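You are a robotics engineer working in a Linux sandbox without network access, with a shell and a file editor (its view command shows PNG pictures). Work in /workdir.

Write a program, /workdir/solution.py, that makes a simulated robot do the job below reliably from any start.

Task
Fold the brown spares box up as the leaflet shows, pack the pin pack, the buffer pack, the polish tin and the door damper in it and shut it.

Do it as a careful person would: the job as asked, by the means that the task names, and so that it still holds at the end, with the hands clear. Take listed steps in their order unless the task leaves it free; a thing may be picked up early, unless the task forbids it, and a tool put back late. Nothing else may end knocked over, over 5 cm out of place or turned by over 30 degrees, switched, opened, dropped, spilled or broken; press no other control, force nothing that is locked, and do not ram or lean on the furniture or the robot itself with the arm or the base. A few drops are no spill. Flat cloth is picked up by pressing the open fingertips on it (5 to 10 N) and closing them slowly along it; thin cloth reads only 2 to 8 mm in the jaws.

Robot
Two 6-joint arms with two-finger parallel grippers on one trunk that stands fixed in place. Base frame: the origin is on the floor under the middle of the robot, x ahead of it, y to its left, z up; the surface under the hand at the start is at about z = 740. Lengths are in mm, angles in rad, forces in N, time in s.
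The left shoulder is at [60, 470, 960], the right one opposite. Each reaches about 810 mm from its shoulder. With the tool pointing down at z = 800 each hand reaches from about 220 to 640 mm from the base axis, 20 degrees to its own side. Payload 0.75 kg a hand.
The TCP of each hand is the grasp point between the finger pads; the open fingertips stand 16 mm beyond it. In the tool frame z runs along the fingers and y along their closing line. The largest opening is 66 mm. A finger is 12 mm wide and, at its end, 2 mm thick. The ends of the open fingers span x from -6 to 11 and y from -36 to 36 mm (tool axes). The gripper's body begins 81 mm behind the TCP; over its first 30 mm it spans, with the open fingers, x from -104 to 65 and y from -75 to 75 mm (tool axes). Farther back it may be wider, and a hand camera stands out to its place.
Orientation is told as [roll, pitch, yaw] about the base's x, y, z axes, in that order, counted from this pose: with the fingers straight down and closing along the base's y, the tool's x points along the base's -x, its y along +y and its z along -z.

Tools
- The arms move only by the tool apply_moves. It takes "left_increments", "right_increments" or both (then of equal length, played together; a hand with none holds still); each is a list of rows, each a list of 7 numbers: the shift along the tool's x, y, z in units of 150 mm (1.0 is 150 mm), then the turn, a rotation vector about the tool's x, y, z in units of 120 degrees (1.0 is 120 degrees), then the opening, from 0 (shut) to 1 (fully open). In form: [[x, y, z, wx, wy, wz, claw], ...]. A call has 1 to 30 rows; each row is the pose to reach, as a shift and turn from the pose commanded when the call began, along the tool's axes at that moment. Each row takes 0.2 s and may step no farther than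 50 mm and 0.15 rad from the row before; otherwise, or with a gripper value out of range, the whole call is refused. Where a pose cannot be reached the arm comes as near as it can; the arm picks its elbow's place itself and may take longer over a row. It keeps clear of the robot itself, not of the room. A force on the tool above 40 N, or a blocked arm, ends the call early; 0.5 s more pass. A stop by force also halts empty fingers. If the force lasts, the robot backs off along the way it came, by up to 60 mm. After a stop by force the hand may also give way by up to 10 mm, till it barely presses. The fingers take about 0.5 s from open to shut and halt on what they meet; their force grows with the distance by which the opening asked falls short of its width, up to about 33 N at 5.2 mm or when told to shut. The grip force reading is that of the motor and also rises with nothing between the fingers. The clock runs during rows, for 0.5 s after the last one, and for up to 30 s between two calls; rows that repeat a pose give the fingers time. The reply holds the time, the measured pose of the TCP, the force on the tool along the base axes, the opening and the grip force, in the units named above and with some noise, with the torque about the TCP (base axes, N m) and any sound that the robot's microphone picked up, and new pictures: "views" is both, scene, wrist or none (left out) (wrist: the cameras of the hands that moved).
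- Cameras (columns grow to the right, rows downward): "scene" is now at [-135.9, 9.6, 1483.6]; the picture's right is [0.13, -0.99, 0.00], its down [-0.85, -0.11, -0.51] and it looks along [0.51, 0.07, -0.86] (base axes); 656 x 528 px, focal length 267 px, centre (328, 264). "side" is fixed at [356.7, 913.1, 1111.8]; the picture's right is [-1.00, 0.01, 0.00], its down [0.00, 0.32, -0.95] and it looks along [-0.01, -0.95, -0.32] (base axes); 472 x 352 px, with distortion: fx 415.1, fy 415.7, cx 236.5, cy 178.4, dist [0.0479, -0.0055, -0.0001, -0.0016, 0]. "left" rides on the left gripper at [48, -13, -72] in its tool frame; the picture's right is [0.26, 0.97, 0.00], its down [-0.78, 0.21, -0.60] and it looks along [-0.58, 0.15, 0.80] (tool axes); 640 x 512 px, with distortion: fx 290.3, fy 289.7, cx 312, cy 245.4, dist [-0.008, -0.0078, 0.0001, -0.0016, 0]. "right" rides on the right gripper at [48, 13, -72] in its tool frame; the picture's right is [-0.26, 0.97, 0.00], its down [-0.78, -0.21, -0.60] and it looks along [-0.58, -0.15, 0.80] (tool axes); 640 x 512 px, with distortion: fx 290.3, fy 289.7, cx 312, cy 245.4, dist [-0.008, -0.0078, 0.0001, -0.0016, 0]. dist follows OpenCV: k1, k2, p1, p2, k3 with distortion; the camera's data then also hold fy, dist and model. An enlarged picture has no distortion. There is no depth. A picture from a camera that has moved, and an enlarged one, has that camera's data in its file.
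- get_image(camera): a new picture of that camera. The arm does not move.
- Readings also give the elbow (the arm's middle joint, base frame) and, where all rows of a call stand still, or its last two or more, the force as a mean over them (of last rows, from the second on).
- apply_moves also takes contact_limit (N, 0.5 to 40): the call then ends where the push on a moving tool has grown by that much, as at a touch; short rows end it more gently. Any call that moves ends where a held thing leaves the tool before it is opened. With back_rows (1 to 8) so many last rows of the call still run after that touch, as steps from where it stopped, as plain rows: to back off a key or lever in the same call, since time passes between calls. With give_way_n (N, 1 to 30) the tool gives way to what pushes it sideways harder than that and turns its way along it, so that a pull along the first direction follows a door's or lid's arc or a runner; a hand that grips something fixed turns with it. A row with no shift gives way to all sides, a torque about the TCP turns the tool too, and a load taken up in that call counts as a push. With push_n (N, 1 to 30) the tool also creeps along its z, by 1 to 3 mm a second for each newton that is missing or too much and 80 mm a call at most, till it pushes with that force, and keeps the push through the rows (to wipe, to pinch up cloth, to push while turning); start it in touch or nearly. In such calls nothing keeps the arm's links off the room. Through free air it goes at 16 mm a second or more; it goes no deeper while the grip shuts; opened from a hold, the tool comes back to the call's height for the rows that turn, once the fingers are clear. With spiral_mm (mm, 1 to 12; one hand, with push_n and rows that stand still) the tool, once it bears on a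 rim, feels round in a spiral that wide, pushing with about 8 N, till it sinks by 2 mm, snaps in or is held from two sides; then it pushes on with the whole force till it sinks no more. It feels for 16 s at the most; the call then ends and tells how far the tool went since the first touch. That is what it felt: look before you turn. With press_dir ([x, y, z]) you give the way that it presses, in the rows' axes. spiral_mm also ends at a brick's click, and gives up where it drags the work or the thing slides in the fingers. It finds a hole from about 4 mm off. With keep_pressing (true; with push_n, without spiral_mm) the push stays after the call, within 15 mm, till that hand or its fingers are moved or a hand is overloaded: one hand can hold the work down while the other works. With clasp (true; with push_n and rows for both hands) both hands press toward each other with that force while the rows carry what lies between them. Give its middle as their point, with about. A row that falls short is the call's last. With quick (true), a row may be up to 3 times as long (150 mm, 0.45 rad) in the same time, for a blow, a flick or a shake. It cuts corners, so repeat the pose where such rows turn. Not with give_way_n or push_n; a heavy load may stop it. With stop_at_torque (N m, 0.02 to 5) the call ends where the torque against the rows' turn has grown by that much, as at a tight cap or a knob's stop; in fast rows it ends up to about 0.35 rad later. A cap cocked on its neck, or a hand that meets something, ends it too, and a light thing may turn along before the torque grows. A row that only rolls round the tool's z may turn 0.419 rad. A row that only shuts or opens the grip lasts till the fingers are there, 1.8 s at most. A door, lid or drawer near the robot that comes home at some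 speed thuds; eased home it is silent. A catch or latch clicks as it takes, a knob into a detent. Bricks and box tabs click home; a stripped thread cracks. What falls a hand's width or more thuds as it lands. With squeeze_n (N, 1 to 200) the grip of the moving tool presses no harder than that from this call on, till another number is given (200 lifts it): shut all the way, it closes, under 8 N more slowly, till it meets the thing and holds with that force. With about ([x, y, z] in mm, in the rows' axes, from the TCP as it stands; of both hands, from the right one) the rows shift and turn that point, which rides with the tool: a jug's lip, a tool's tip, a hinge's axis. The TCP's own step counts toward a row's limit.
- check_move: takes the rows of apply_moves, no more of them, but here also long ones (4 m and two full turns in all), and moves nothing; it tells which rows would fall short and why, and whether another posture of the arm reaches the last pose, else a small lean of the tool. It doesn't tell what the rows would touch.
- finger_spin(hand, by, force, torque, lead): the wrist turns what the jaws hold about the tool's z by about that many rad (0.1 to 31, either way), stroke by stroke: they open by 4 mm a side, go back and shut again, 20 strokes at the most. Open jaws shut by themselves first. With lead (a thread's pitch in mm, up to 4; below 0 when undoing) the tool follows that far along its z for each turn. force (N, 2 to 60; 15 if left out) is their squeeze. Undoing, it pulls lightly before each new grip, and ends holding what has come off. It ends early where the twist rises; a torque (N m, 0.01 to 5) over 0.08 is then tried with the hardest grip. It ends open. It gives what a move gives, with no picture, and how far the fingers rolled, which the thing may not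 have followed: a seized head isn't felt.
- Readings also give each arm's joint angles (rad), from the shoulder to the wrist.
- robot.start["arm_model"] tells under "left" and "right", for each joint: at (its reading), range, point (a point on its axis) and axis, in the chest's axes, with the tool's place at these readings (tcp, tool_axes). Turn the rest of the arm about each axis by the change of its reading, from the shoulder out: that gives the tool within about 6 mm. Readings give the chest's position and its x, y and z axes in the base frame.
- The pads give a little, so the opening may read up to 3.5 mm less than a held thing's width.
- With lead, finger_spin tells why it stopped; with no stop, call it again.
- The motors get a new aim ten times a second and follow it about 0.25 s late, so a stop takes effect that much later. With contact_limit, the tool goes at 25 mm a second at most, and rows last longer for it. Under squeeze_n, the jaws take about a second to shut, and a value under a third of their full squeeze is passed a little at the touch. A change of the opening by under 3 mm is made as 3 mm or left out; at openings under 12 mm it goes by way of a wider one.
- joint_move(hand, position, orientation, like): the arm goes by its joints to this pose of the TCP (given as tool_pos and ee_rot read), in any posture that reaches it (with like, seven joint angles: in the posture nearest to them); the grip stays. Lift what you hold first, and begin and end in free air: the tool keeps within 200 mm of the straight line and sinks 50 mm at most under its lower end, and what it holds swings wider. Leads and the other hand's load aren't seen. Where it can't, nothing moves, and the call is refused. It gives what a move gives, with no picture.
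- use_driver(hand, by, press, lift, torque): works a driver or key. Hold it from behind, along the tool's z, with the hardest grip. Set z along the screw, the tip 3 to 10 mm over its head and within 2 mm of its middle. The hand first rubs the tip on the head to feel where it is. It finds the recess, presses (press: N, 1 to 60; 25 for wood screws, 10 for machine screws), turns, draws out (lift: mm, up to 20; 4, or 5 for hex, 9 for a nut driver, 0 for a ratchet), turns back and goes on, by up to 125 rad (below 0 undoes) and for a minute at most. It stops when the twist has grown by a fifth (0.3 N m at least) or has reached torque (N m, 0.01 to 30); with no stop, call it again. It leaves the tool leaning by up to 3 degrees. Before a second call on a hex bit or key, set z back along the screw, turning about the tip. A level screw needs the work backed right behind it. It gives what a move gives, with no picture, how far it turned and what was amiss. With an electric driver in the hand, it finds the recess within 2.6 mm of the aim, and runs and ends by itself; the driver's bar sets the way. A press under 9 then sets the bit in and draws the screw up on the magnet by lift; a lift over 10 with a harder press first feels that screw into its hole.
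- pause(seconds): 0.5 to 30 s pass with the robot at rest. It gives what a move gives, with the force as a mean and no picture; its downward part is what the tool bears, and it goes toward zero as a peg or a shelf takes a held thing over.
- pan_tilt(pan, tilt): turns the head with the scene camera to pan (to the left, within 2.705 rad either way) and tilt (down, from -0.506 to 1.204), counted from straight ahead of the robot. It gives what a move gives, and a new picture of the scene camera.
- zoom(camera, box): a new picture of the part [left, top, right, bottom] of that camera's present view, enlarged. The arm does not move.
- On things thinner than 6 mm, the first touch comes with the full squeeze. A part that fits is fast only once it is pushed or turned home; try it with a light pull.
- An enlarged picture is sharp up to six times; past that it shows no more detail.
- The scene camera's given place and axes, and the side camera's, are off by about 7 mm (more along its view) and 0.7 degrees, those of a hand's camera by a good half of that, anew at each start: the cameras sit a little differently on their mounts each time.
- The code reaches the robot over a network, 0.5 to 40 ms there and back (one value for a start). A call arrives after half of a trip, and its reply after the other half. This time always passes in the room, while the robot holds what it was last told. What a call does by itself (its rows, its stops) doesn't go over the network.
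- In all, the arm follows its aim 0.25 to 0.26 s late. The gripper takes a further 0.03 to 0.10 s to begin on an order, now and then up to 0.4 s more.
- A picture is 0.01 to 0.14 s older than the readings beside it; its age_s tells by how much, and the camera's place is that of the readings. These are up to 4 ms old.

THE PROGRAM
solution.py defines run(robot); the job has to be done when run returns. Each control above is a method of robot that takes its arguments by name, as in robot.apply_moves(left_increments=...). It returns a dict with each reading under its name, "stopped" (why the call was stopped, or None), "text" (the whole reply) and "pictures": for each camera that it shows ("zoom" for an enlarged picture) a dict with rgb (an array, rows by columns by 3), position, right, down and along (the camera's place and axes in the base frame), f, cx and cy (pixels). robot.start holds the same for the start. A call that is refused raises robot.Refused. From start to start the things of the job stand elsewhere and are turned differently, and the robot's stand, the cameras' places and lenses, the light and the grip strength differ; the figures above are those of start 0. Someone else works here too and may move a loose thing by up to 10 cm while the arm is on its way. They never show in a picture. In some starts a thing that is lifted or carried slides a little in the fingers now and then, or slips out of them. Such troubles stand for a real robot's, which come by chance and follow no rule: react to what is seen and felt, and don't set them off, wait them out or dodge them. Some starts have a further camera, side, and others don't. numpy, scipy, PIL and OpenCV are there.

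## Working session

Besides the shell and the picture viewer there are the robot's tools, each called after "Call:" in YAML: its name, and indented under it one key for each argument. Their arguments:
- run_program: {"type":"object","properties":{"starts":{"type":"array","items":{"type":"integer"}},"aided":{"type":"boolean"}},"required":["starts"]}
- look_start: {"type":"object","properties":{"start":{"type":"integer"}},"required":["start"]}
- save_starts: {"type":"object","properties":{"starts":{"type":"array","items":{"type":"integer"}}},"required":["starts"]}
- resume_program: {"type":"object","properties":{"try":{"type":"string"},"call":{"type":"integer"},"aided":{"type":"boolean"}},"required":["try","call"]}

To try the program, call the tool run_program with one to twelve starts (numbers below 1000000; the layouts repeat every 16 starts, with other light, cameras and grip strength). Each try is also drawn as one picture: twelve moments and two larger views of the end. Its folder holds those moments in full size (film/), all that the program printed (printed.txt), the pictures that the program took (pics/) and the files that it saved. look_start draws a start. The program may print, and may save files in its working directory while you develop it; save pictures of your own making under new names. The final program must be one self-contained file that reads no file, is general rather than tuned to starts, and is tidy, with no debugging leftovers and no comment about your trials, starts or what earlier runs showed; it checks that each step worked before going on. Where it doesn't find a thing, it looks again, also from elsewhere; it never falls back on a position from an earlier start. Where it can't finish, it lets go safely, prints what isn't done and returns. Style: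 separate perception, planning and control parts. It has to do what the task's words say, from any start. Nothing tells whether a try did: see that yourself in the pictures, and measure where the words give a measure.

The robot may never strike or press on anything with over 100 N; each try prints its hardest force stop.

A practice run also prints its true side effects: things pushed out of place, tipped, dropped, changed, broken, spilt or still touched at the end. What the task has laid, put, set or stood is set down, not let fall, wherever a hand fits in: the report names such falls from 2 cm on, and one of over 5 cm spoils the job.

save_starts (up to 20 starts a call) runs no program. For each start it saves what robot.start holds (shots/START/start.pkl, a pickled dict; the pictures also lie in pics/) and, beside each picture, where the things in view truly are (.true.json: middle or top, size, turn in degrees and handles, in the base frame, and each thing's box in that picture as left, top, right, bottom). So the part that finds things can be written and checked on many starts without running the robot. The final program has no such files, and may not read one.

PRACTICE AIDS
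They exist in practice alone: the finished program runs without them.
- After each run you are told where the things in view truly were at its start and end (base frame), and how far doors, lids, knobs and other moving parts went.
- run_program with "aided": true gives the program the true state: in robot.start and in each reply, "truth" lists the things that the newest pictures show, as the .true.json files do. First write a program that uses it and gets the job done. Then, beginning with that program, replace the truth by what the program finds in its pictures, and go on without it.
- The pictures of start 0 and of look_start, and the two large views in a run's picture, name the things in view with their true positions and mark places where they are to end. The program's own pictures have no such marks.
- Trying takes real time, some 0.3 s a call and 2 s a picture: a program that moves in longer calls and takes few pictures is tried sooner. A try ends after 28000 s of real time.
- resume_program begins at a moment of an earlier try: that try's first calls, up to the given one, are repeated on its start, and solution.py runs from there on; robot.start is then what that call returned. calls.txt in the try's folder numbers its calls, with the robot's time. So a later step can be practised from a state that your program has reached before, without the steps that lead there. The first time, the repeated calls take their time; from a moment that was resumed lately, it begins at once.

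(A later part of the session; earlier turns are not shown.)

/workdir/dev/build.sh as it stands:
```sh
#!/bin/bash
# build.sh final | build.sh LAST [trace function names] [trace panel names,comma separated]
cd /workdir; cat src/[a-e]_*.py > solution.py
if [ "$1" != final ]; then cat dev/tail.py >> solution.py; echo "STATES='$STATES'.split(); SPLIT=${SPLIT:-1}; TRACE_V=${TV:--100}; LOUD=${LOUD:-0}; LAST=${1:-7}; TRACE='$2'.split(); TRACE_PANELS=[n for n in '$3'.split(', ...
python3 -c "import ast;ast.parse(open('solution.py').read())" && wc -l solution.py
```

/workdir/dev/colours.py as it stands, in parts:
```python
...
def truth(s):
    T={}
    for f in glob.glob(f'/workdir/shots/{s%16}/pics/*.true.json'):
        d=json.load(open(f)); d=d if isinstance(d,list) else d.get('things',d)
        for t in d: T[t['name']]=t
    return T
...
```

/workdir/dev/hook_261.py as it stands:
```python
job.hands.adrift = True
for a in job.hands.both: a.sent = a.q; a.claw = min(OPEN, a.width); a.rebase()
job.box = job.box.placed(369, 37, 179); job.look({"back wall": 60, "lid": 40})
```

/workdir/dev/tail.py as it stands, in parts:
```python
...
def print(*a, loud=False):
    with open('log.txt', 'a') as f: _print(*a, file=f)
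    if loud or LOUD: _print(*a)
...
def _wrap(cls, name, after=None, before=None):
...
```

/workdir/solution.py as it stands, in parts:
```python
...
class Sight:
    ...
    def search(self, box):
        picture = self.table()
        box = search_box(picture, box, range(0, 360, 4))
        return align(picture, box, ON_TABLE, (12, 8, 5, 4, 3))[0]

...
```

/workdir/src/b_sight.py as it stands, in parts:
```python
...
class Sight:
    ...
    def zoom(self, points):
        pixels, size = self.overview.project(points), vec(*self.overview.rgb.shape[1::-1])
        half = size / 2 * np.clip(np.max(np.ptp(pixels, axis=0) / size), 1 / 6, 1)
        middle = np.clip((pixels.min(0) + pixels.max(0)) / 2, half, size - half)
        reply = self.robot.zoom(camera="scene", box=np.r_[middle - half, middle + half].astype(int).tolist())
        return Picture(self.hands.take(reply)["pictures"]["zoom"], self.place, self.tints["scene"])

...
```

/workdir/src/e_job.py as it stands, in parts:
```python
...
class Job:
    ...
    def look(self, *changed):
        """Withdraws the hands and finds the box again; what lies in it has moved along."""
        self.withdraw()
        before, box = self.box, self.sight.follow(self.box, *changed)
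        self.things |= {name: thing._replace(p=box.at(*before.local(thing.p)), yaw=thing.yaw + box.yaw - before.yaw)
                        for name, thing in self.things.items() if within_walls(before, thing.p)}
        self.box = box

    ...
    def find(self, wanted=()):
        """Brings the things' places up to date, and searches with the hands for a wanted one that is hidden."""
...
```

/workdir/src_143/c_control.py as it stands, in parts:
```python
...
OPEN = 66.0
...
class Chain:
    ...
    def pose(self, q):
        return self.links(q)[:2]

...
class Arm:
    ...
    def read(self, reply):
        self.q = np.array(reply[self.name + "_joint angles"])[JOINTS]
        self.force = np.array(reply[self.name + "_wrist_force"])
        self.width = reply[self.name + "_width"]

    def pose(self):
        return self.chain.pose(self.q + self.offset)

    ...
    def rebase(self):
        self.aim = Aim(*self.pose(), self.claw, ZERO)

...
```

```bash
cd /workdir && cat runs/144_start261/log.txt | cut -c1-220
```

```text
   #422 see (366,40,180) err(-2,3,1) BW 29 li 13 nbe 93 fbe 91
STEP 5 pack the things call 422 t 781
   down (array([662.1,  50.3, 760.9]), array([-1.1, -0.3,  6.3]), '1.208')
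   #439 slid left [660.4  50.8 761. ] [664.9 100.6 761. ] tilt 43 tip [668.  105.  761.2] F [ 6.9 -6.1  3.4] [664.0, 89.0, 748.0] -107.0 0
   down (array([673.9,  98.4, 760.9]), array([ 2. , -0.7,  2.6]), '1.154')
   #459 slid left [672.3 101.  761. ] [629.6 127.1 761. ] tilt 39 tip [630.1 127.6 761.2] F [ 7.5 -4.2  4.3] [624.0, 116.0, 748.0] -107.0 0
   #465 carry l door damper (620,130)->(598,320) tilt 19 roll 18
   #492 carry l door damper (592,321)->(333,4) tilt 0 roll 0
   #510 carry l pin pack (562,220)->(403,62) tilt 0 roll 0
   #531 carry l buffer pack (426,217)->(329,64) tilt 0 roll 0
   #541 stopped in row 5 (left hand): the held thing left the tool; the commanded pose is now the measured one
   #541 TROUBLE stopped in row 5 (left hand): the held thing left the tool; the commanded pose is now the  @ convey:1709 _crease:2334
   #560 inspect buffer pack [426.3 215.3 749. ] L [-0.8  0.6  0. ] T [0. 0. 1.] flat | truth [430.0, 213.0, 749.0] -39.0 0
   #564 carry l buffer pack (425,217)->(329,64) tilt 0 roll 0
END call 583 t 1016 FW 90 top 84 IW 95 li 12 | pol(-39,45,12) pin(-39,-17,13) buf(35,-21,11) doo(17,37,11)
```

View /workdir/runs/144_start261/film.png

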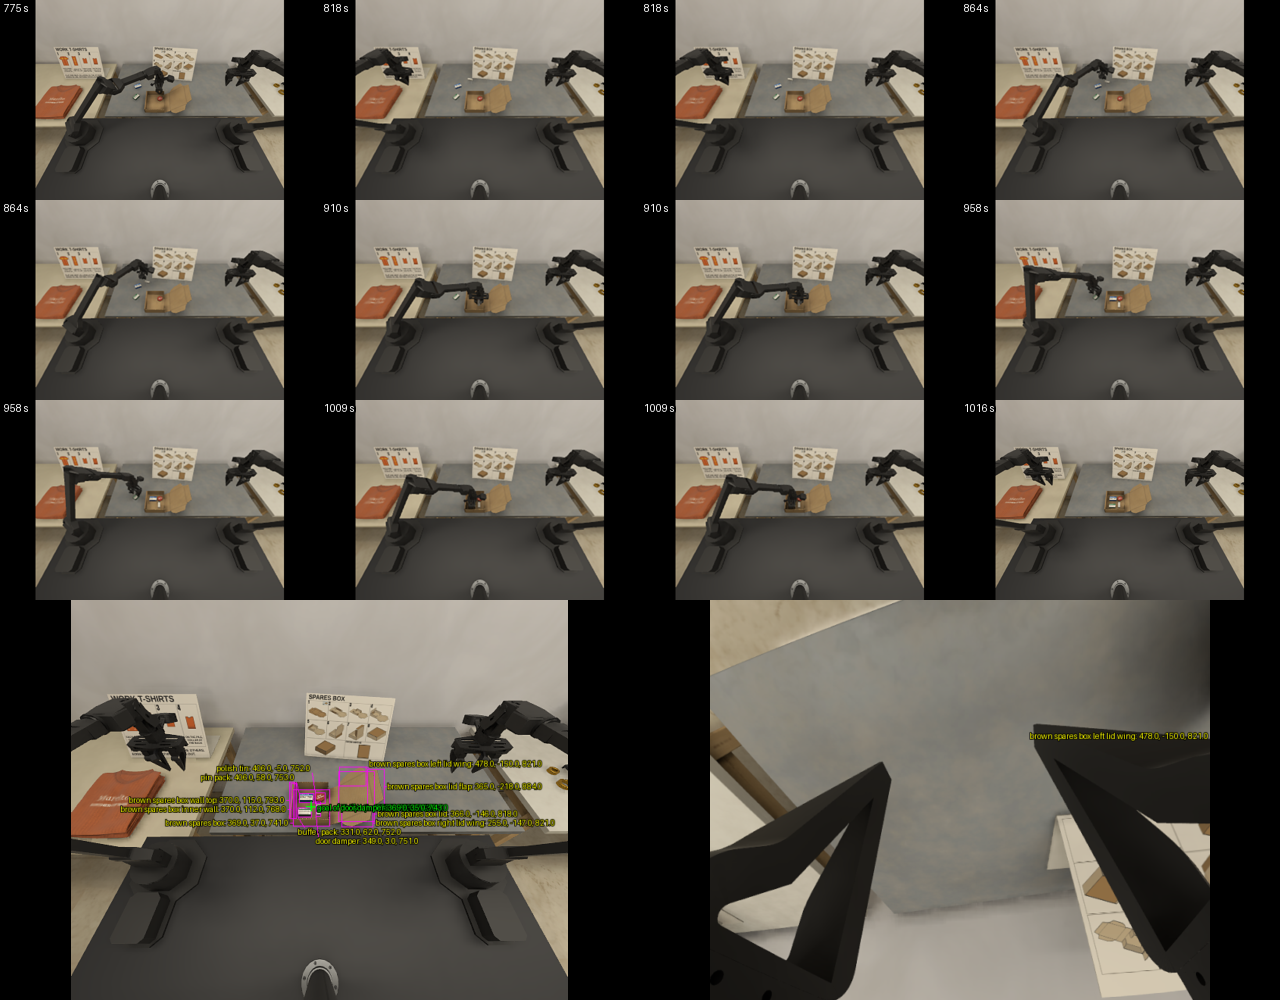

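```bash
cd /workdir && cp -r src src_144
cat > dev/hook_slide2.py <<'EOF'
def _slid(job, r, arm, start, end, R, force):
    job.sight.zoom([start - 50, start + 50]); t = SPY.truth.get('door damper', {})
    print('   #%d slid' % SPY.n, arm.name, start, end, 'tilt %.0f' % np.degrees(np.arccos(-R[2, 2])), 'tip', arm.pose()[0], 'F', arm.force, t.get('centre'), t.get('yaw'), t.get('tilt'), loud=True)
_wrap(Job, 'slide', after=_slid)
EOF
HOOK="$(cat dev/hook_slide2.py)" dev/build.sh 5; tail -5 runs/130_start291/calls.txt | cut -c1-200; wc -l runs/130_start291/calls.txt; cat runs/130_start291/printed.txt
```

```text
2360 solution.py
688 1107.2 s zoom
689 1117.2 s apply_moves
690 1117.2 s zoom
691 1117.5 s zoom
692 1118.7 s apply_moves
692 runs/130_start291/calls.txt
Stopped: the door damper is out of reach. Not done: pack the things, fold the flap and the wings in, shut the lid.
```

Call:
run_program:
  starts: [291]
  aided: true

```text
start 291: the program ran to its end; ended at 900 s after 553 calls; force stops 0; side effects: none; picture: runs/145_start291/film.png
truly, at the start (base frame, mm): brown spares box middle [438.0, -248.0, 741.0], turned 162.0 degrees; pin pack middle [305.0, 23.0, 750.0], turned 34.0 degrees; brown spares box inside top [437.0, -249.0, 743.0], turned 162.0 degrees; buffer pack middle [573.0, 131.0, 749.0], turned -164.0 degrees; polish tin middle [444.0, 21.0, 749.0], turned 174.0 degrees; door damper middle [626.0, -145.0, 748.0], turned -61.0 degrees; brown spares box right side middle [322.0, -209.0, 741.0], turned to 0.0 degrees (shut 90.0, open 0.0); brown spares box right front ear middle [356.0, -107.0, 741.0], turned to -0.0 degrees (shut 90.0, open 0.0); brown spares box front wall middle [472.0, -146.0, 741.0], turned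 to -0.0 degrees (shut 90.0, open 0.0); brown spares box wall top middle [481.0, -119.0, 741.0], turned to -0.0 degrees (shut 90.0, open 0.0); brown spares box right back ear middle [289.0, -311.0, 741.0], turned to 0.0 degrees (shut 90.0, open 0.0); brown spares box back wall middle [404.0, -350.0, 741.0], turned to -0.0 degrees (shut 90.0, open 0.0); brown spares box inner wall middle [490.0, -92.0, 741.0], turned to -0.0 degrees (shut 90.0, open 0.0); brown spares box left side middle [554.0, -286.0, 741.0], turned to 0.0 degrees (shut 90.0, open 0.0); brown spares box left front ear middle [588.0, -184.0, 741.0], turned to -0.0 degrees (shut 90.0, open 0.0); brown spares box right lid wing middle [265.0, -414.0, 741.0], turned to 0.0 degrees (shut 90.0, open 0.0)
truly, at the end (base frame, mm): brown spares box middle [370.0, 40.0, 741.0], turned -180.0 degrees; pin pack middle [409.0, 62.0, 753.0], turned 91.0 degrees; brown spares box inside top [370.0, 38.0, 743.0], turned -180.0 degrees; buffer pack middle [334.0, 63.0, 752.0], turned -89.0 degrees; polish tin middle [414.0, -9.0, 752.0], turned -80.0 degrees; door damper middle [331.0, 3.0, 751.0], turned -180.0 degrees; brown spares box lid flap middle [372.0, -215.0, 884.0], turned to 1.4 degrees (shut 90.0, open 0.0); brown spares box lid middle [371.0, -143.0, 819.0], turned to 11.7 degrees (shut 90.0, open 0.0); brown spares box right lid wing middle [260.0, -146.0, 821.0], turned to 0.1 degrees (shut 90.0, open 0.0); brown spares box left lid wing middle [483.0, -145.0, 821.0], turned to 0.1 degrees (shut 90.0, open 0.0); brown spares box wall top middle [369.0, 118.0, 793.0], turned to 83.3 degrees (shut 90.0, open 0.0); brown spares box front wall middle [369.0, 121.0, 767.0], turned to 89.5 degrees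 (shut 90.0, open 0.0); brown spares box right front ear middle [302.0, 118.0, 767.0], turned to 89.6 degrees (shut 90.0, open 0.0); brown spares box inner wall middle [369.0, 114.0, 768.0], turned to 95.8 degrees (shut 90.0, open 0.0); brown spares box left front ear middle [437.0, 119.0, 767.0], turned to 89.6 degrees (shut 90.0, open 0.0)
truly, parts that move: brown spares box right side turns from 90 (shut) to 0 (open) degrees: 0 at the start, 0 to 157.9 on the way, 90 at the end; brown spares box right front ear turns from 90 (shut) to 0 (open) degrees: -0 at the start, -68.6 to 148.4 on the way, 89.6 at the end; brown spares box front wall turns from 90 (shut) to 0 (open) degrees: -0 at the start, -0 to 90.5 on the way, 89.5 at the end; brown spares box wall top turns from 90 (shut) to 0 (open) degrees: -0 at the start, -0.1 to 98.3 on the way, 83.3 at the end; brown spares box right back ear turns from 90 (shut) to 0 (open) degrees: 0 at the start, -68.6 to 160.5 on the way, 92.4 at the end; brown spares box back wall turns from 90 (shut) to 0 (open) degrees: -0 at the start, -0.1 to 82.6 on the way, 30.3 at the end; brown spares box inner wall turns from 90 (shut) to 0 (open) degrees: -0 at the start, -1.5 to 108.9 on the way, 95.8 at the end; brown spares box left side turns from 90 (shut) to 0 (open) degrees: 0 at the start, 0 to 155.2 on the way, 90 at the end
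END call 549 t 900 FW 90 top 83 IW 96 li 12 nfe 90 ffe 90 | pol(-47,48,12) pin(-42,-22,13) buf(32,-23,11) doo(35,36,11)
```

```bash
cd /workdir && cat runs/145_start291/log.txt | cut -c1-160 | grep -v "crease\|heard"; ls state | grep ^291_; grep -n "" runs/130_start291/calls.txt | sed -n '40,140p' | awk '{printf "%s %s %s | ", $1,$2,$4}' | sed 's/[0-9]*://g'
```

```text
STEP 0 find the blank and the things call 0 t 0
   edge 238.0 depth [858, 710, 714, 722] (432,-248,161) err(-5,0,-1)
STEP 1 fold the sides up call 62 t 108
   mark 63 far
   #64 carry l polish tin (439,20)->(438,216) tilt 0 roll 0
   #89 carry l pin pack (301,23)->(302,216) tilt 0 roll 0
   #107 carry r door damper (616,-139)->(618,-504) tilt 18 roll -18
   #134 drag (432,-248,161)->(350,-65)
   #151 drag (365,-82,177)->(350,-65)
   #201 see (357,-70,179) err(-4,0,-0) fs 91 ffe -28 fbe -28
   mark 202 near
   #203 drag (357,-70,179)->(404,-65)
   #256 see (402,-69,179) err(-4,0,-1) ns 93 nfe -37 nbe -37 fs 91 ffe -28 fbe -28
STEP 2 fold the ears in call 257 t 416
   mark 258 near back
   #273 see (405,-70,180) err(-4,-1,-0) ns 93 nfe -37 nbe 93 fs 91 ffe -28 fbe -28
   mark 274 near front
   #294 see (406,-67,180) err(-4,0,-0) ns 93 nfe 86 nbe 93 fs 91 ffe -28 fbe -28
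   mark 295 far back
   #311 see (406,-70,180) err(-4,0,0) ns 93 nfe 86 nbe 93 fs 91 ffe -28 fbe 92
   mark 312 far front
   #332 see (406,-69,180) err(-4,0,-1) ns 93 nfe 86 nbe 93 fs 91 ffe 87 fbe 92
   truth nbe 92 fbe 91 | 
STEP 3 roll the front wall in call 337 t 556
   #368 see (408,-67,180) err(-4,-1,-1) FW 33 top 18 ns 93 nfe 86 nbe 93 fs 91 ffe 87 fbe 92
   mark 369
   #408 see (413,-64,180) err(-4,0,0) nbe 93 fbe 92
   truth nbe 92 fbe 91 | pol(-28,-283,9) pin(107,-280,10) buf(-159,-195,9) doo(-207,437,7)
STEP 4 fold the back wall up call 413 t 691
   #438 see (414,-66,180) err(-4,0,-1) BW 31 li 12 nbe 93 fbe 92
STEP 5 pack the things call 439 t 748
   #441 carry r door damper (622,-502)->(382,-102) tilt 0 roll 0
   #466 tow (414,-66,180)->(365,40)
   #481 carry l polish tin (437,217)->(408,-1) tilt 0 roll 0
   #504 carry l pin pack (302,215)->(403,61) tilt 0 roll 0
   #525 carry l buffer pack (570,128)->(329,63) tilt 12 roll 0
END call 549 t 900 FW 90 top 83 IW 96 li 12 nfe 90 ffe 90 | pol(-47,48,12) pin(-42,-22,13) buf(32,-23,11) doo(35,36,11)
291_107.7.pkl
291_108.7.pkl
291_325.1.pkl
291_416.4.pkl
291_417.5.pkl
291_450.3.pkl
291_487.3.pkl
291_519.2.pkl
291_556.2.pkl
291_623.1.pkl
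291_690.6.pkl
291_747.8.pkl
291_899.6.pkl
40 66.6 apply_moves | 41 66.6 get_image | 42 69.4 apply_moves | 43 70.3 apply_moves | 44 70.3 get_image | 45 73.7 apply_moves | 46 74.6 apply_moves | 47 74.7 get_image | 48 80.4 apply_moves | 49 81.5 apply_moves | 50 81.6 get_image | 51 86.5 apply_moves | 52 87.5 apply_moves | 53 87.5 get_image | 54 90.7 apply_moves | 55 91.8 apply_moves | 56 91.8 get_image | 57 97.8 apply_moves | 58 97.9 zoom | 59 105.1 zoom | 60 105.3 zoom | 61 105.4 zoom | 62 105.7 zoom | 63 109.8 apply_moves | 64 111.0 apply_moves | 65 111.0 get_image | 66 112.4 apply_moves | 67 113.2 apply_moves | 68 114.5 apply_moves | 69 115.3 apply_moves | 70 116.0 apply_moves | 71 116.8 apply_moves | 72 117.5 apply_moves | 73 119.2 apply_moves | 74 120.3 pause | 75 121.3 pause | 76 124.0 apply_moves | 77 125.4 apply_moves | 78 126.7 apply_moves | 79 128.1 apply_moves | 80 129.8 apply_moves | 81 130.7 apply_moves | 82 133.1 apply_moves | 83 133.1 zoom | 84 133.4 zoom | 85 140.9 apply_moves | 86 141.8 apply_moves | 87 141.9 get_image | 88 143.1 apply_moves | 89 143.8 apply_moves | 90 144.6 apply_moves | 91 145.4 apply_moves | 92 146.1 apply_moves | 93 147.3 apply_moves | 94 148.0 apply_moves | 95 148.9 apply_moves | 96 150.5 apply_moves | 97 151.5 pause | 98 152.5 pause | 99 158.5 apply_moves | 100 159.8 apply_moves | 101 161.2 apply_moves | 102 162.5 apply_moves | 103 164.1 apply_moves | 104 165.0 apply_moves | 105 167.2 apply_moves | 106 167.2 zoom | 107 167.4 zoom | 108 175.9 apply_moves | 109 177.0 apply_moves | 110 177.0 get_image | 111 178.6 apply_moves | 112 179.3 apply_moves | 113 180.0 apply_moves | 114 180.8 apply_moves | 115 181.6 apply_moves | 116 182.9 apply_moves | 117 184.3 apply_moves | 118 185.3 pause | 119 186.3 pause | 120 187.3 pause | 121 189.3 apply_moves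 | 122 195.0 apply_moves | 123 195.1 zoom | 124 195.3 zoom | 125 195.6 zoom | 126 195.7 zoom | 127 199.7 apply_moves | 128 200.7 apply_moves | 129 200.7 get_image | 130 202.2 apply_moves | 131 203.1 apply_moves | 132 203.1 get_image | 133 204.5 apply_moves | 134 205.6 apply_moves | 135 205.6 get_image | 136 209.2 apply_moves | 137 210.9 apply_moves | 138 210.9 zoom | 139 211.1 zoom | 140 211.4 zoom | 
```

```bash
cd /workdir && cat > dev/hook_291.py <<'EOF'
exec(open('/workdir/dev/hook_slide2.py').read(), globals(), locals())
job.hands.adrift = True
for a in job.hands.both: a.sent = a.q; a.claw = min(OPEN, a.width); a.rebase()
job.look(); job.find(); print({n: (t.p, t.yaw) for n, t in job.things.items()}, loud=True)
EOF
STATES="291_107.7" HOOK="$(cat dev/hook_291.py)" dev/build.sh 5
```

```text
2360 solution.py
```

Call:
resume_program:
  try: "130_start291"
  call: 122
  aided: true

```text
start 291: the program ran to its end; ended at 1102 s after 536 calls; force stops 0; side effects: none; picture: runs/146_start291/film.png
truly, at the start (base frame, mm): brown spares box middle [438.0, -248.0, 741.0], turned 162.0 degrees; pin pack middle [305.0, 23.0, 750.0], turned 34.0 degrees; brown spares box inside top [437.0, -249.0, 743.0], turned 162.0 degrees; buffer pack middle [573.0, 131.0, 749.0], turned -164.0 degrees; polish tin middle [444.0, 21.0, 749.0], turned 174.0 degrees; door damper middle [626.0, -145.0, 748.0], turned -61.0 degrees; brown spares box right side middle [322.0, -209.0, 741.0], turned to 0.0 degrees (shut 90.0, open 0.0); brown spares box right front ear middle [356.0, -107.0, 741.0], turned to -0.0 degrees (shut 90.0, open 0.0); brown spares box front wall middle [472.0, -146.0, 741.0], turned to -0.0 degrees (shut 90.0, open 0.0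); brown spares box wall top middle [481.0, -119.0, 741.0], turned to -0.0 degrees (shut 90.0, open 0.0); brown spares box right back ear middle [289.0, -311.0, 741.0], turned to 0.0 degrees (shut 90.0, open 0.0); brown spares box back wall middle [404.0, -350.0, 741.0], turned to -0.0 degrees (shut 90.0, open 0.0); brown spares box inner wall middle [490.0, -92.0, 741.0], turned to -0.0 degrees (shut 90.0, open 0.0); brown spares box left side middle [554.0, -286.0, 741.0], turned to 0.0 degrees (shut 90.0, open 0.0); brown spares box left front ear middle [588.0, -184.0, 741.0], turned to -0.0 degrees (shut 90.0, open 0.0); brown spares box right lid wing middle [265.0, -414.0, 741.0], turned to 0.0 degrees (shut 90.0, open 0.0)
truly, at the end (base frame, mm): brown spares box middle [371.0, 40.0, 741.0], turned -180.0 degrees; pin pack middle [409.0, 63.0, 753.0], turned 90.0 degrees; brown spares box inside top [371.0, 38.0, 743.0], turned -180.0 degrees; buffer pack middle [334.0, 65.0, 752.0], turned -90.0 degrees; polish tin middle [412.0, -2.0, 752.0], turned -82.0 degrees; door damper middle [342.0, 3.0, 751.0], turned 0.0 degrees; brown spares box lid flap middle [372.0, -218.0, 880.0], turned to 1.4 degrees (shut 90.0, open 0.0); brown spares box lid middle [372.0, -144.0, 817.0], turned to 10.8 degrees (shut 90.0, open 0.0); brown spares box right lid wing middle [260.0, -147.0, 819.0], turned to 0.1 degrees (shut 90.0, open 0.0); brown spares box left lid wing middle [484.0, -146.0, 819.0], turned to 0.1 degrees (shut 90.0, open 0.0); brown spares box wall top middle [371.0, 119.0, 793.0], turned to 80.0 degrees (shut 90.0, open 0.0); brown spares box front wall middle [371.0, 122.0, 767.0], turned to 89.5 degrees (shut 90.0, open 0.0); brown spares box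 right front ear middle [304.0, 118.0, 767.0], turned to 89.6 degrees (shut 90.0, open 0.0); brown spares box inner wall middle [371.0, 115.0, 769.0], turned to 99.1 degrees (shut 90.0, open 0.0); brown spares box left front ear middle [438.0, 119.0, 767.0], turned to 89.6 degrees (shut 90.0, open 0.0)
truly, parts that move: brown spares box right side turns from 90 (shut) to 0 (open) degrees: 0 at the start, 0 to 155.4 on the way, 90 at the end; brown spares box right front ear turns from 90 (shut) to 0 (open) degrees: -0 at the start, -60.5 to 149.9 on the way, 89.6 at the end; brown spares box front wall turns from 90 (shut) to 0 (open) degrees: -0 at the start, -0 to 90.5 on the way, 89.5 at the end; brown spares box wall top turns from 90 (shut) to 0 (open) degrees: -0 at the start, -0.1 to 98.2 on the way, 80 at the end; brown spares box right back ear turns from 90 (shut) to 0 (open) degrees: 0 at the start, -60.5 to 158.2 on the way, 91 at the end; brown spares box back wall turns from 90 (shut) to 0 (open) degrees: -0 at the start, -0.4 to 82.2 on the way, 29.7 at the end; brown spares box inner wall turns from 90 (shut) to 0 (open) degrees: -0 at the start, -1.5 to 109.3 on the way, 99.1 at the end; brown spares box left side turns from 90 (shut) to 0 (open) degrees: 0 at the start, 0 to 158.1 on the way, 90 at the end
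{'polish tin': (array([438., 214., 740.]), 0), 'pin pack': (array([304., 211., 740.]), 133), 'buffer pack': (array([570., 126., 740.]), 15), 'door damper': (array([650., -65., 740.]), 118)}
   #483 slid right [661.6 -59.2 761. ] [ 648.2 -107.4  761. ] tilt 43 tip [ 649.  -109.8  762.5] F [5.8 5.  2.7] [650.0, -118.0, 748.0] -62.0 0
END call 594 t 1102 FW 90 top 80 IW 99 li 11 nfe 90 ffe 90 | pol(-44,40,12) pin(-41,-24,13) buf(33,-26,11) doo(25,35,11)
```

```bash
cd /workdir && cat runs/146_start291/log.txt | cut -c1-160 | grep -v "crease\|heard"
```

```text
{'polish tin': (array([438., 214., 740.]), 0), 'pin pack': (array([304., 211., 740.]), 133), 'buffer pack': (array([570., 126., 740.]), 15), 'door damper': (arr
STEP 1 fold the sides up call 67 t 198
   mark 68 far
   #69 drag (434,-248,161)->(350,-65)
   #88 drag (388,-87,170)->(350,-65)
   #101 drag (362,-67,176)->(350,-65)
   #151 see (361,-67,177) err(-4,-1,-0) fs 94 ffe -36 fbe -36
   mark 152 near
   #153 drag (361,-67,177)->(404,-65)
   #205 see (404,-69,179) err(-4,-2,0) ns 90 nfe -31 nbe -31 fs 94 ffe -36 fbe -36
STEP 2 fold the ears in call 206 t 428
   mark 207 near back
   #226 see (406,-67,179) err(-4,-2,0) ns 90 nfe -31 nbe 92 fs 94 ffe -36 fbe -36
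   mark 227 near front
   #242 see (407,-67,179) err(-4,-2,-0) ns 90 nfe 87 nbe 92 fs 94 ffe -36 fbe -36
   mark 243 far back
   #263 see (408,-68,178) err(-4,-2,-1) ns 90 nfe 87 nbe 92 fs 94 ffe -36 fbe 93
   mark 264 far front
   #287 see (410,-67,178) err(-4,-2,-0) ns 90 nfe 87 nbe 92 fs 94 ffe 86 fbe 93
   truth nbe 91 fbe 92 | 
STEP 3 roll the front wall in call 292 t 574
   #323 see (413,-61,178) err(-4,-2,-0) ns 90 nfe 87 nbe 92 fs 94 ffe 86 fbe 93
   #354 see (416,-57,178) err(-4,-2,-0) FW 39 top 6 IW 6 ns 90 nfe 87 nbe 92 fs 94 ffe 86 fbe 93
   mark 355
   #398 see (421,-56,177) err(-4,-3,-1) FW 90 top 83 IW 99 ns 90 nfe 87 nbe 92 fs 94 ffe 86 fbe 93
   mark 399
   #417 stopped in row 4 (left hand): the held thing left the tool; the commanded pose is now the measured one
   #441 see (421,-65,178) err(-4,-2,-0) nbe 92 fbe 93
   truth nbe 91 fbe 92 | pol(-9,-283,9) pin(126,-274,10) buf(-143,-202,9) doo(-239,-6,7)
STEP 4 fold the back wall up call 446 t 861
   #473 see (422,-66,178) err(-4,-2,-1) BW 31 li 12 nbe 92 fbe 93
STEP 5 pack the things call 474 t 920
   #483 slid right [661.6 -59.2 761. ] [ 648.2 -107.4  761. ] tilt 43 tip [ 649.  -109.8  762.5] F [5.8 5.  2.7] [650.0, -118.0, 748.0] -62.0 0
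   #489 carry r door damper (640,-114)->(388,-101) tilt 27 roll 23
   #519 tow (422,-66,178)->(365,40)
   #533 carry l polish tin (438,214)->(408,-2) tilt 0 roll 0
   #552 carry l pin pack (304,211)->(404,60) tilt 0 roll 0
   #570 carry l buffer pack (570,126)->(330,62) tilt 12 roll 0
END call 594 t 1102 FW 90 top 80 IW 99 li 11 nfe 90 ffe 90 | pol(-44,40,12) pin(-41,-24,13) buf(33,-26,11) doo(25,35,11)
```

View /workdir/runs/146_start291/film.png

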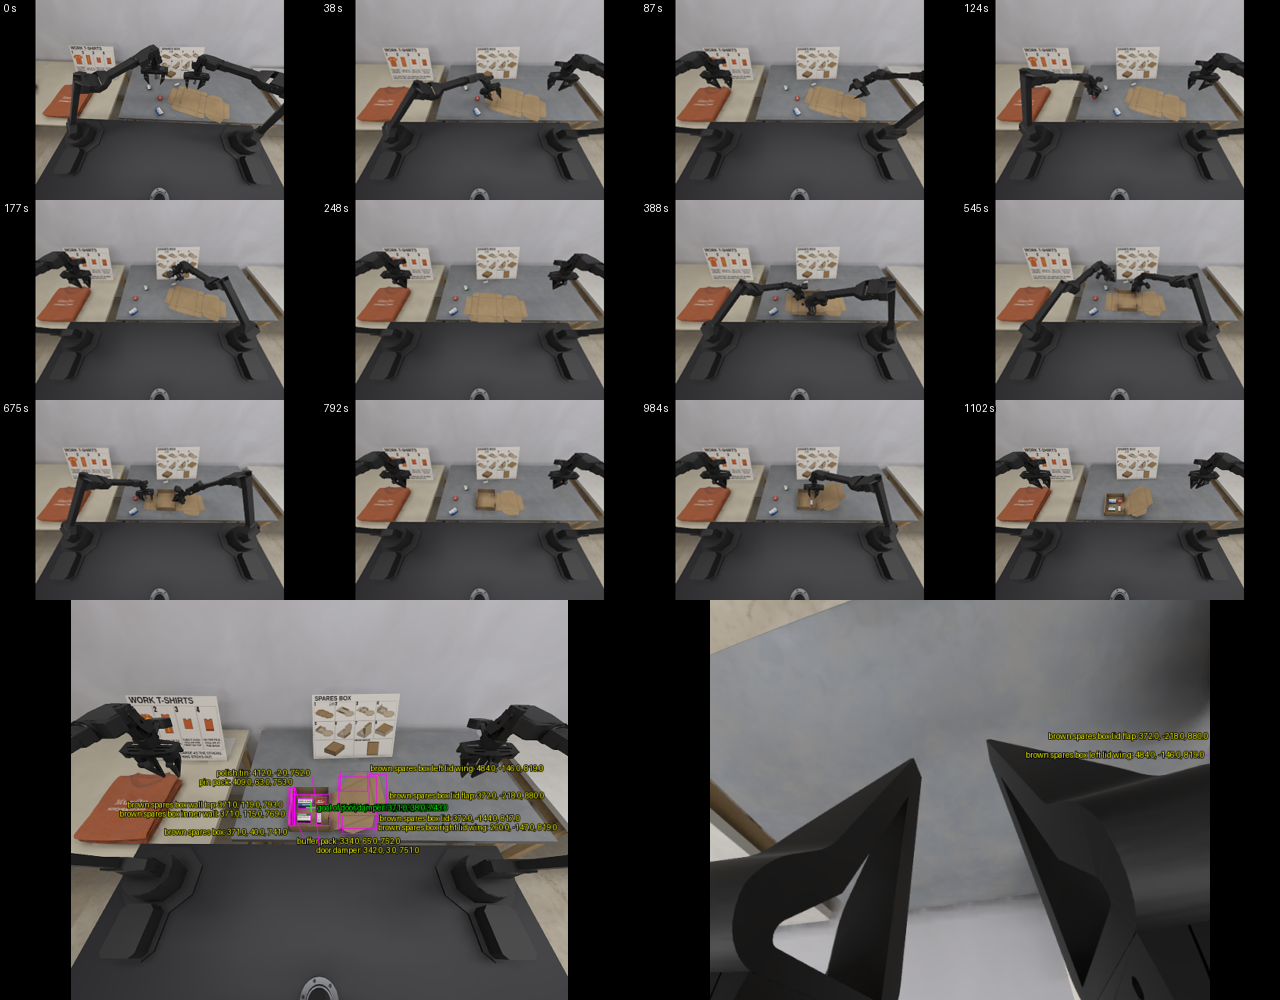

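```bash
cd /workdir && diff -r src src_144 && dev/build.sh final && awk 'length>120' solution.py && python3 - <<'EOF'
import ast,re,collections
src=open('/workdir/solution.py').read(); t=ast.parse(src)
defs=[]
for n in ast.walk(t):
    if isinstance(n,(ast.FunctionDef,ast.ClassDef)): defs.append(n.name)
for n in t.body:
    if isinstance(n,ast.Assign):
        for x in n.targets:
            defs+= [y.id for y in ast.walk(x) if isinstance(y,ast.Name)]
    if isinstance(n,(ast.Import,ast.ImportFrom)): defs+=[(a.asname or a.name) for a in n.names]
print('unused:',[d for d in set(defs) if len(re.findall(r'\b'+re.escape(d)+r'\b',src))<2])
for n in ast.walk(t):
    if isinstance(n,ast.FunctionDef):
        names=collections.Counter(y.id for y in ast.walk(n) if isinstance(y,ast.Name) and isinstance(y.ctx,ast.Load))
        st={y.id for y in ast.walk(n) if isinstance(y,ast.Name) and isinstance(y.ctx,ast.Store)}|{a.arg for a in n.args.args}
        u=[s for s in st if s not in names and s not in('_','self')]
        if u: print(n.name,u)
print([l for l in src.splitlines() if re.search(r'\b(open\(|pickle|truth|trial|debug|start \d|run \d)',l)])
print([l.strip() for l in src.splitlines() if 'print(' in l])
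EOF
python3 -m pyflakes solution.py 2>&1 | head; sed -n 1,30p solution.py
```

```text
2227 solution.py
unused: ['run']
[]
['def footprint(self):', 'def footprint(*boxes):', 'swept = footprint(*[between(box, goal, share) for share in np.linspace(0, 1, 12)])', 'return (PLAN.distance(swept & ~footprint(box)) < 12) | (PLAN.distance(footprint(goal)) < 28)', 'crowd = np.minimum(PLAN.distance(PLAN.cover([other.footprint() for other in others])), 70)', 'free = np.minimum(PLAN.distance(footprint(box)), room.to_standing + 10)', 'drawn = thing._replace(p=thing.p + way).footprint()', 'and all(gap(place.footprint(), other.footprint()) > 2 for other in others)][:1]', 'return [other.footprint() for other in self.others(name)] + [self.box.corners(wall) for wall in walls]', 'if (needed & PLAN.cover([thing.footprint()])).any()]', 'print(f"Stopped: {trouble}. Not done: {\', \'.join(name for name, _ in steps[number:])}.")', 'print("The hands could not be taken clear.")', 'print("The box is folded, packed and shut.")']
python3.13: No module named pyflakes
"""Folds a mailer box as its leaflet shows, packs four things in it and shuts it.

Parts: geometry and the model of the box, perception, control, planning, and the steps of the job.
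Lengths are in mm and forces in N; hinge angles, yaws and leans are in degrees.
"""
from collections import Counter, namedtuple
from contextlib import suppress
from copy import copy
from functools import cached_property
from itertools import product

import cv2
import numpy as np
from scipy import ndimage
from scipy.optimize import differential_evolution, least_squares
from scipy.spatial import ConvexHull
from scipy.spatial.transform import Rotation

# ---------------------------------------------------------------- geometry

X, Y, Z = np.eye(3)
ZERO = np.zeros(3)
TABLE = 740.0


class Trouble(Exception):
    """A step cannot go on as planned."""


class Slip(Trouble):
```

Call:
run_program:
  starts: [298,299,300,301,302,303,304,305,306,307,308,309]

```text
start 298: the program ran to its end; ended at 1219 s after 747 calls; force stops 0; side effects: none; picture: runs/147_start298/film.png
truly, at the start (base frame, mm): brown spares box middle [448.0, -102.0, 741.0], turned 157.0 degrees; pin pack middle [287.0, 77.0, 750.0], turned 81.0 degrees; brown spares box inside top [447.0, -104.0, 743.0], turned 157.0 degrees; buffer pack middle [431.0, 196.0, 749.0], turned 69.0 degrees; polish tin middle [577.0, 321.0, 749.0], turned 71.0 degrees; door damper middle [509.0, 244.0, 748.0], turned -96.0 degrees; brown spares box right side middle [335.0, -55.0, 741.0], turned to 0.0 degrees (shut 90.0, open 0.0); brown spares box right front ear middle [377.0, 44.0, 741.0], turned to -0.0 degrees (shut 90.0, open 0.0); brown spares box right back ear middle [294.0, -154.0, 741.0], turned to 0.0 degrees (shut 90.0, open 0.0); brown spares box front wall middle [489.0, -3.0, 741.0], turned to -0.0 degrees (shut 90.0, open 0.0); brown spares box back wall middle [407.0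, -201.0, 741.0], turned to -0.0 degrees (shut 90.0, open 0.0); brown spares box wall top middle [500.0, 24.0, 741.0], turned to -0.0 degrees (shut 90.0, open 0.0); brown spares box inner wall middle [511.0, 50.0, 741.0], turned to -0.0 degrees (shut 90.0, open 0.0); brown spares box right lid wing middle [263.0, -255.0, 741.0], turned to 0.0 degrees (shut 90.0, open 0.0); brown spares box left side middle [561.0, -149.0, 741.0], turned to 0.0 degrees (shut 90.0, open 0.0); brown spares box lid middle [368.0, -295.0, 741.0], turned to 0.0 degrees (shut 90.0, open 0.0)
truly, at the end (base frame, mm): brown spares box middle [383.0, 52.0, 741.0], turned 180.0 degrees; pin pack middle [420.0, 72.0, 753.0], turned 90.0 degrees; brown spares box inside top [383.0, 50.0, 743.0], turned 180.0 degrees; buffer pack middle [347.0, 71.0, 752.0], turned 89.0 degrees; polish tin middle [421.0, 9.0, 752.0], turned -5.0 degrees; door damper middle [343.0, 11.0, 751.0], turned 179.0 degrees; brown spares box wall top middle [383.0, 130.0, 793.0], turned to 83.0 degrees (shut 90.0, open 0.0); brown spares box right front ear middle [316.0, 130.0, 767.0], turned to 89.6 degrees (shut 90.0, open 0.0); brown spares box front wall middle [383.0, 134.0, 767.0], turned to 89.5 degrees (shut 90.0, open 0.0); brown spares box inner wall middle [383.0, 126.0, 768.0], turned to 96.2 degrees (shut 90.0, open 0.0); brown spares box lid flap middle [383.0, 122.0, 766.0], turned to 85.4 degrees (shut 90.0, open 0.0); brown spares box left front ear middle [450.0, 130.0, 767.0], turned to 89.6 degrees (shut 90.0, open 0.0)
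truly, parts that move: brown spares box right side turns from 90 (shut) to 0 (open) degrees: 0 at the start, 0 to 157.7 on the way, 90 at the end; brown spares box right front ear turns from 90 (shut) to 0 (open) degrees: -0 at the start, -68.3 to 148.5 on the way, 89.6 at the end; brown spares box right back ear turns from 90 (shut) to 0 (open) degrees: 0 at the start, -68.2 to 155.7 on the way, 89.5 at the end; brown spares box front wall turns from 90 (shut) to 0 (open) degrees: -0 at the start, -0 to 90.7 on the way, 89.5 at the end; brown spares box back wall turns from 90 (shut) to 0 (open) degrees: -0 at the start, -0.2 to 90.5 on the way, 87.7 at the end; brown spares box wall top turns from 90 (shut) to 0 (open) degrees: -0 at the start, -0.1 to 97.7 on the way, 83 at the end; brown spares box inner wall turns from 90 (shut) to 0 (open) degrees: -0 at the start, -1.5 to 109 on the way, 96.2 at the end; brown spares box right lid wing turns from 90 (shut) to 0 (open) degrees: 0 at the start, 0 to 167.1 on the way, 98.1 at the end
The box is folded, packed and shut.

start 299: the program ran to its end; ended at 1126 s after 661 calls; force stops 0; side effects: none; picture: runs/147_start299/film.png
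truly, at the start (base frame, mm): brown spares box middle [359.0, 10.0, 741.0], turned 178.0 degrees; pin pack middle [294.0, 256.0, 750.0], turned 78.0 degrees; brown spares box inside top [359.0, 9.0, 743.0], turned 178.0 degrees; buffer pack middle [474.0, 258.0, 749.0], turned 151.0 degrees; polish tin middle [575.0, 207.0, 749.0], turned -77.0 degrees; door damper middle [378.0, 284.0, 748.0], turned -62.0 degrees; brown spares box back wall middle [356.0, -97.0, 741.0], turned to -0.0 degrees (shut 90.0, open 0.0); brown spares box right side middle [237.0, 14.0, 741.0], turned to 0.0 degrees (shut 90.0, open 0.0); brown spares box left side middle [481.0, 7.0, 741.0], turned to 0.0 degrees (shut 90.0, open 0.0); brown spares box right back ear middle [234.0, -93.0, 741.0], turned to 0.0 degrees (shut 90.0, open 0.0); brown spares box front wall middle [362.0, 118.0, 741.0], turned to -0.0 degrees (shut 90.0, open 0.0); brown spares box left back ear middle [478.0, -100.0, 741.0], turned to 0.0 degrees (shut 90.0, open 0.0); brown spares box wall top middle [363.0, 146.0, 741.0], turned to -0.0 degrees (shut 90.0, open 0.0); brown spares box lid middle [353.0, -199.0, 741.0], turned to 0.0 degrees (shut 90.0, open 0.0); brown spares box right front ear middle [240.0, 121.0, 741.0], turned to -0.0 degrees (shut 90.0, open 0.0); brown spares box left front ear middle [484.0, 114.0, 741.0], turned to -0.0 degrees (shut 90.0, open 0.0)
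truly, at the end (base frame, mm): brown spares box middle [380.0, 52.0, 741.0], turned 180.0 degrees; pin pack middle [417.0, 73.0, 753.0], turned 89.0 degrees; brown spares box inside top [380.0, 51.0, 743.0], turned 180.0 degrees; buffer pack middle [344.0, 75.0, 752.0], turned 90.0 degrees; polish tin middle [419.0, 13.0, 752.0], turned 56.0 degrees; door damper middle [354.0, 14.0, 751.0], turned -1.0 degrees; brown spares box wall top middle [381.0, 131.0, 793.0], turned to 82.4 degrees (shut 90.0, open 0.0); brown spares box right front ear middle [314.0, 131.0, 767.0], turned to 89.6 degrees (shut 90.0, open 0.0); brown spares box front wall middle [381.0, 134.0, 767.0], turned to 89.5 degrees (shut 90.0, open 0.0); brown spares box inner wall middle [381.0, 127.0, 768.0], turned to 96.7 degrees (shut 90.0, open 0.0); brown spares box lid flap middle [381.0, 122.0, 767.0], turned to 85.7 degrees (shut 90.0, open 0.0); brown spares box left front ear middle [448.0, 130.0, 767.0], turned to 89.6 degrees (shut 90.0, open 0.0)
truly, parts that move: brown spares box back wall turns from 90 (shut) to 0 (open) degrees: -0 at the start, -0.7 to 90.6 on the way, 87.7 at the end; brown spares box right side turns from 90 (shut) to 0 (open) degrees: 0 at the start, 0 to 154.3 on the way, 89.9 at the end; brown spares box left side turns from 90 (shut) to 0 (open) degrees: 0 at the start, 0 to 154.2 on the way, 89.9 at the end; brown spares box right back ear turns from 90 (shut) to 0 (open) degrees: 0 at the start, -56.9 to 157.6 on the way, 89.5 at the end; brown spares box front wall turns from 90 (shut) to 0 (open) degrees: -0 at the start, -0 to 90.5 on the way, 89.5 at the end; brown spares box left back ear turns from 90 (shut) to 0 (open) degrees: 0 at the start,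 -55.7 to 162 on the way, 89.5 at the end; brown spares box wall top turns from 90 (shut) to 0 (open) degrees: -0 at the start, -0.1 to 98.2 on the way, 82.4 at the end; brown spares box lid turns from 90 (shut) to 0 (open) degrees: 0 at the start, 0 to 94.7 on the way, 94.1 at the end
The box is folded, packed and shut.

start 300: the program ran to its end; ended at 1348 s after 818 calls; force stops 0; side effects: none; picture: runs/147_start300/film.png
truly, at the start (base frame, mm): brown spares box middle [315.0, -128.0, 741.0], turned -149.0 degrees; pin pack middle [407.0, 131.0, 750.0], turned -168.0 degrees; brown spares box inside top [316.0, -129.0, 743.0], turned -149.0 degrees; buffer pack middle [566.0, 53.0, 749.0], turned -7.0 degrees; polish tin middle [222.0, 198.0, 749.0], turned -74.0 degrees; door damper middle [309.0, 122.0, 748.0], turned -154.0 degrees; brown spares box back wall middle [370.0, -220.0, 741.0], turned to -0.0 degrees (shut 90.0, open 0.0); brown spares box right side middle [210.0, -191.0, 741.0], turned to 0.0 degrees (shut 90.0, open 0.0); brown spares box left front ear middle [364.0, 27.0, 741.0], turned to -0.0 degrees (shut 90.0, open 0.0); brown spares box left side middle [419.0, -65.0, 741.0], turned to 0.0 degrees (shut 90.0, open 0.0); brown spares box front wall middle [259.0, -36.0, 741.0], turned to -0.0 degrees (shut 90.0, open 0.0); brown spares box right back ear middle [266.0, -283.0, 741.0], turned to 0.0 degrees (shut 90.0, open 0.0); brown spares box left back ear middle [475.0, -156.0, 741.0], turned to 0.0 degrees (shut 90.0, open 0.0); brown spares box wall top middle [244.0, -12.0, 741.0], turned to -0.0 degrees (shut 90.0, open 0.0); brown spares box lid middle [423.0, -307.0, 741.0], turned to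 0.0 degrees (shut 90.0, open 0.0); brown spares box inner wall middle [230.0, 13.0, 741.0], turned to -0.0 degrees (shut 90.0, open 0.0)
truly, at the end (base frame, mm): brown spares box middle [388.0, 50.0, 741.0], turned -179.0 degrees; pin pack middle [423.0, 73.0, 753.0], turned 91.0 degrees; brown spares box inside top [388.0, 48.0, 743.0], turned -179.0 degrees; buffer pack middle [350.0, 67.0, 752.0], turned -89.0 degrees; polish tin middle [428.0, 7.0, 752.0], turned -164.0 degrees; door damper middle [355.0, 12.0, 751.0], turned -179.0 degrees; brown spares box wall top middle [386.0, 129.0, 793.0], turned to 82.4 degrees (shut 90.0, open 0.0); brown spares box front wall middle [386.0, 132.0, 767.0], turned to 89.5 degrees (shut 90.0, open 0.0); brown spares box inner wall middle [386.0, 125.0, 768.0], turned to 96.8 degrees (shut 90.0, open 0.0); brown spares box lid flap middle [386.0, 120.0, 765.0], turned to 85.0 degrees (shut 90.0, open 0.0); brown spares box left front ear middle [453.0, 130.0, 767.0], turned to 89.6 degrees (shut 90.0, open 0.0); leaflet middle [665.0, -223.0, 873.0], turned -77.0 degrees
truly, parts that move: brown spares box back wall turns from 90 (shut) to 0 (open) degrees: -0 at the start, -0.5 to 90.6 on the way, 87.7 at the end; brown spares box right side turns from 90 (shut) to 0 (open) degrees: 0 at the start, 0 to 154.9 on the way, 89.9 at the end; brown spares box left front ear turns from 90 (shut) to 0 (open) degrees: -0 at the start, -47.5 to 146.3 on the way, 89.6 at the end; brown spares box left side turns from 90 (shut) to 0 (open) degrees: 0 at the start, 0 to 151.8 on the way, 89.8 at the end; brown spares box front wall turns from 90 (shut) to 0 (open) degrees: -0 at the start, -0 to 90.5 on the way, 89.5 at the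 end; brown spares box right back ear turns from 90 (shut) to 0 (open) degrees: 0 at the start, -59 to 159.9 on the way, 89.5 at the end; brown spares box left back ear turns from 90 (shut) to 0 (open) degrees: 0 at the start, -47.4 to 158.8 on the way, 89.5 at the end; brown spares box wall top turns from 90 (shut) to 0 (open) degrees: -0 at the start, -0.1 to 97.7 on the way, 82.4 at the end
The box is folded, packed and shut.

start 301: the program ran to its end; ended at 1254 s after 744 calls; force stops 0; side effects: none; picture: runs/147_start301/film.png
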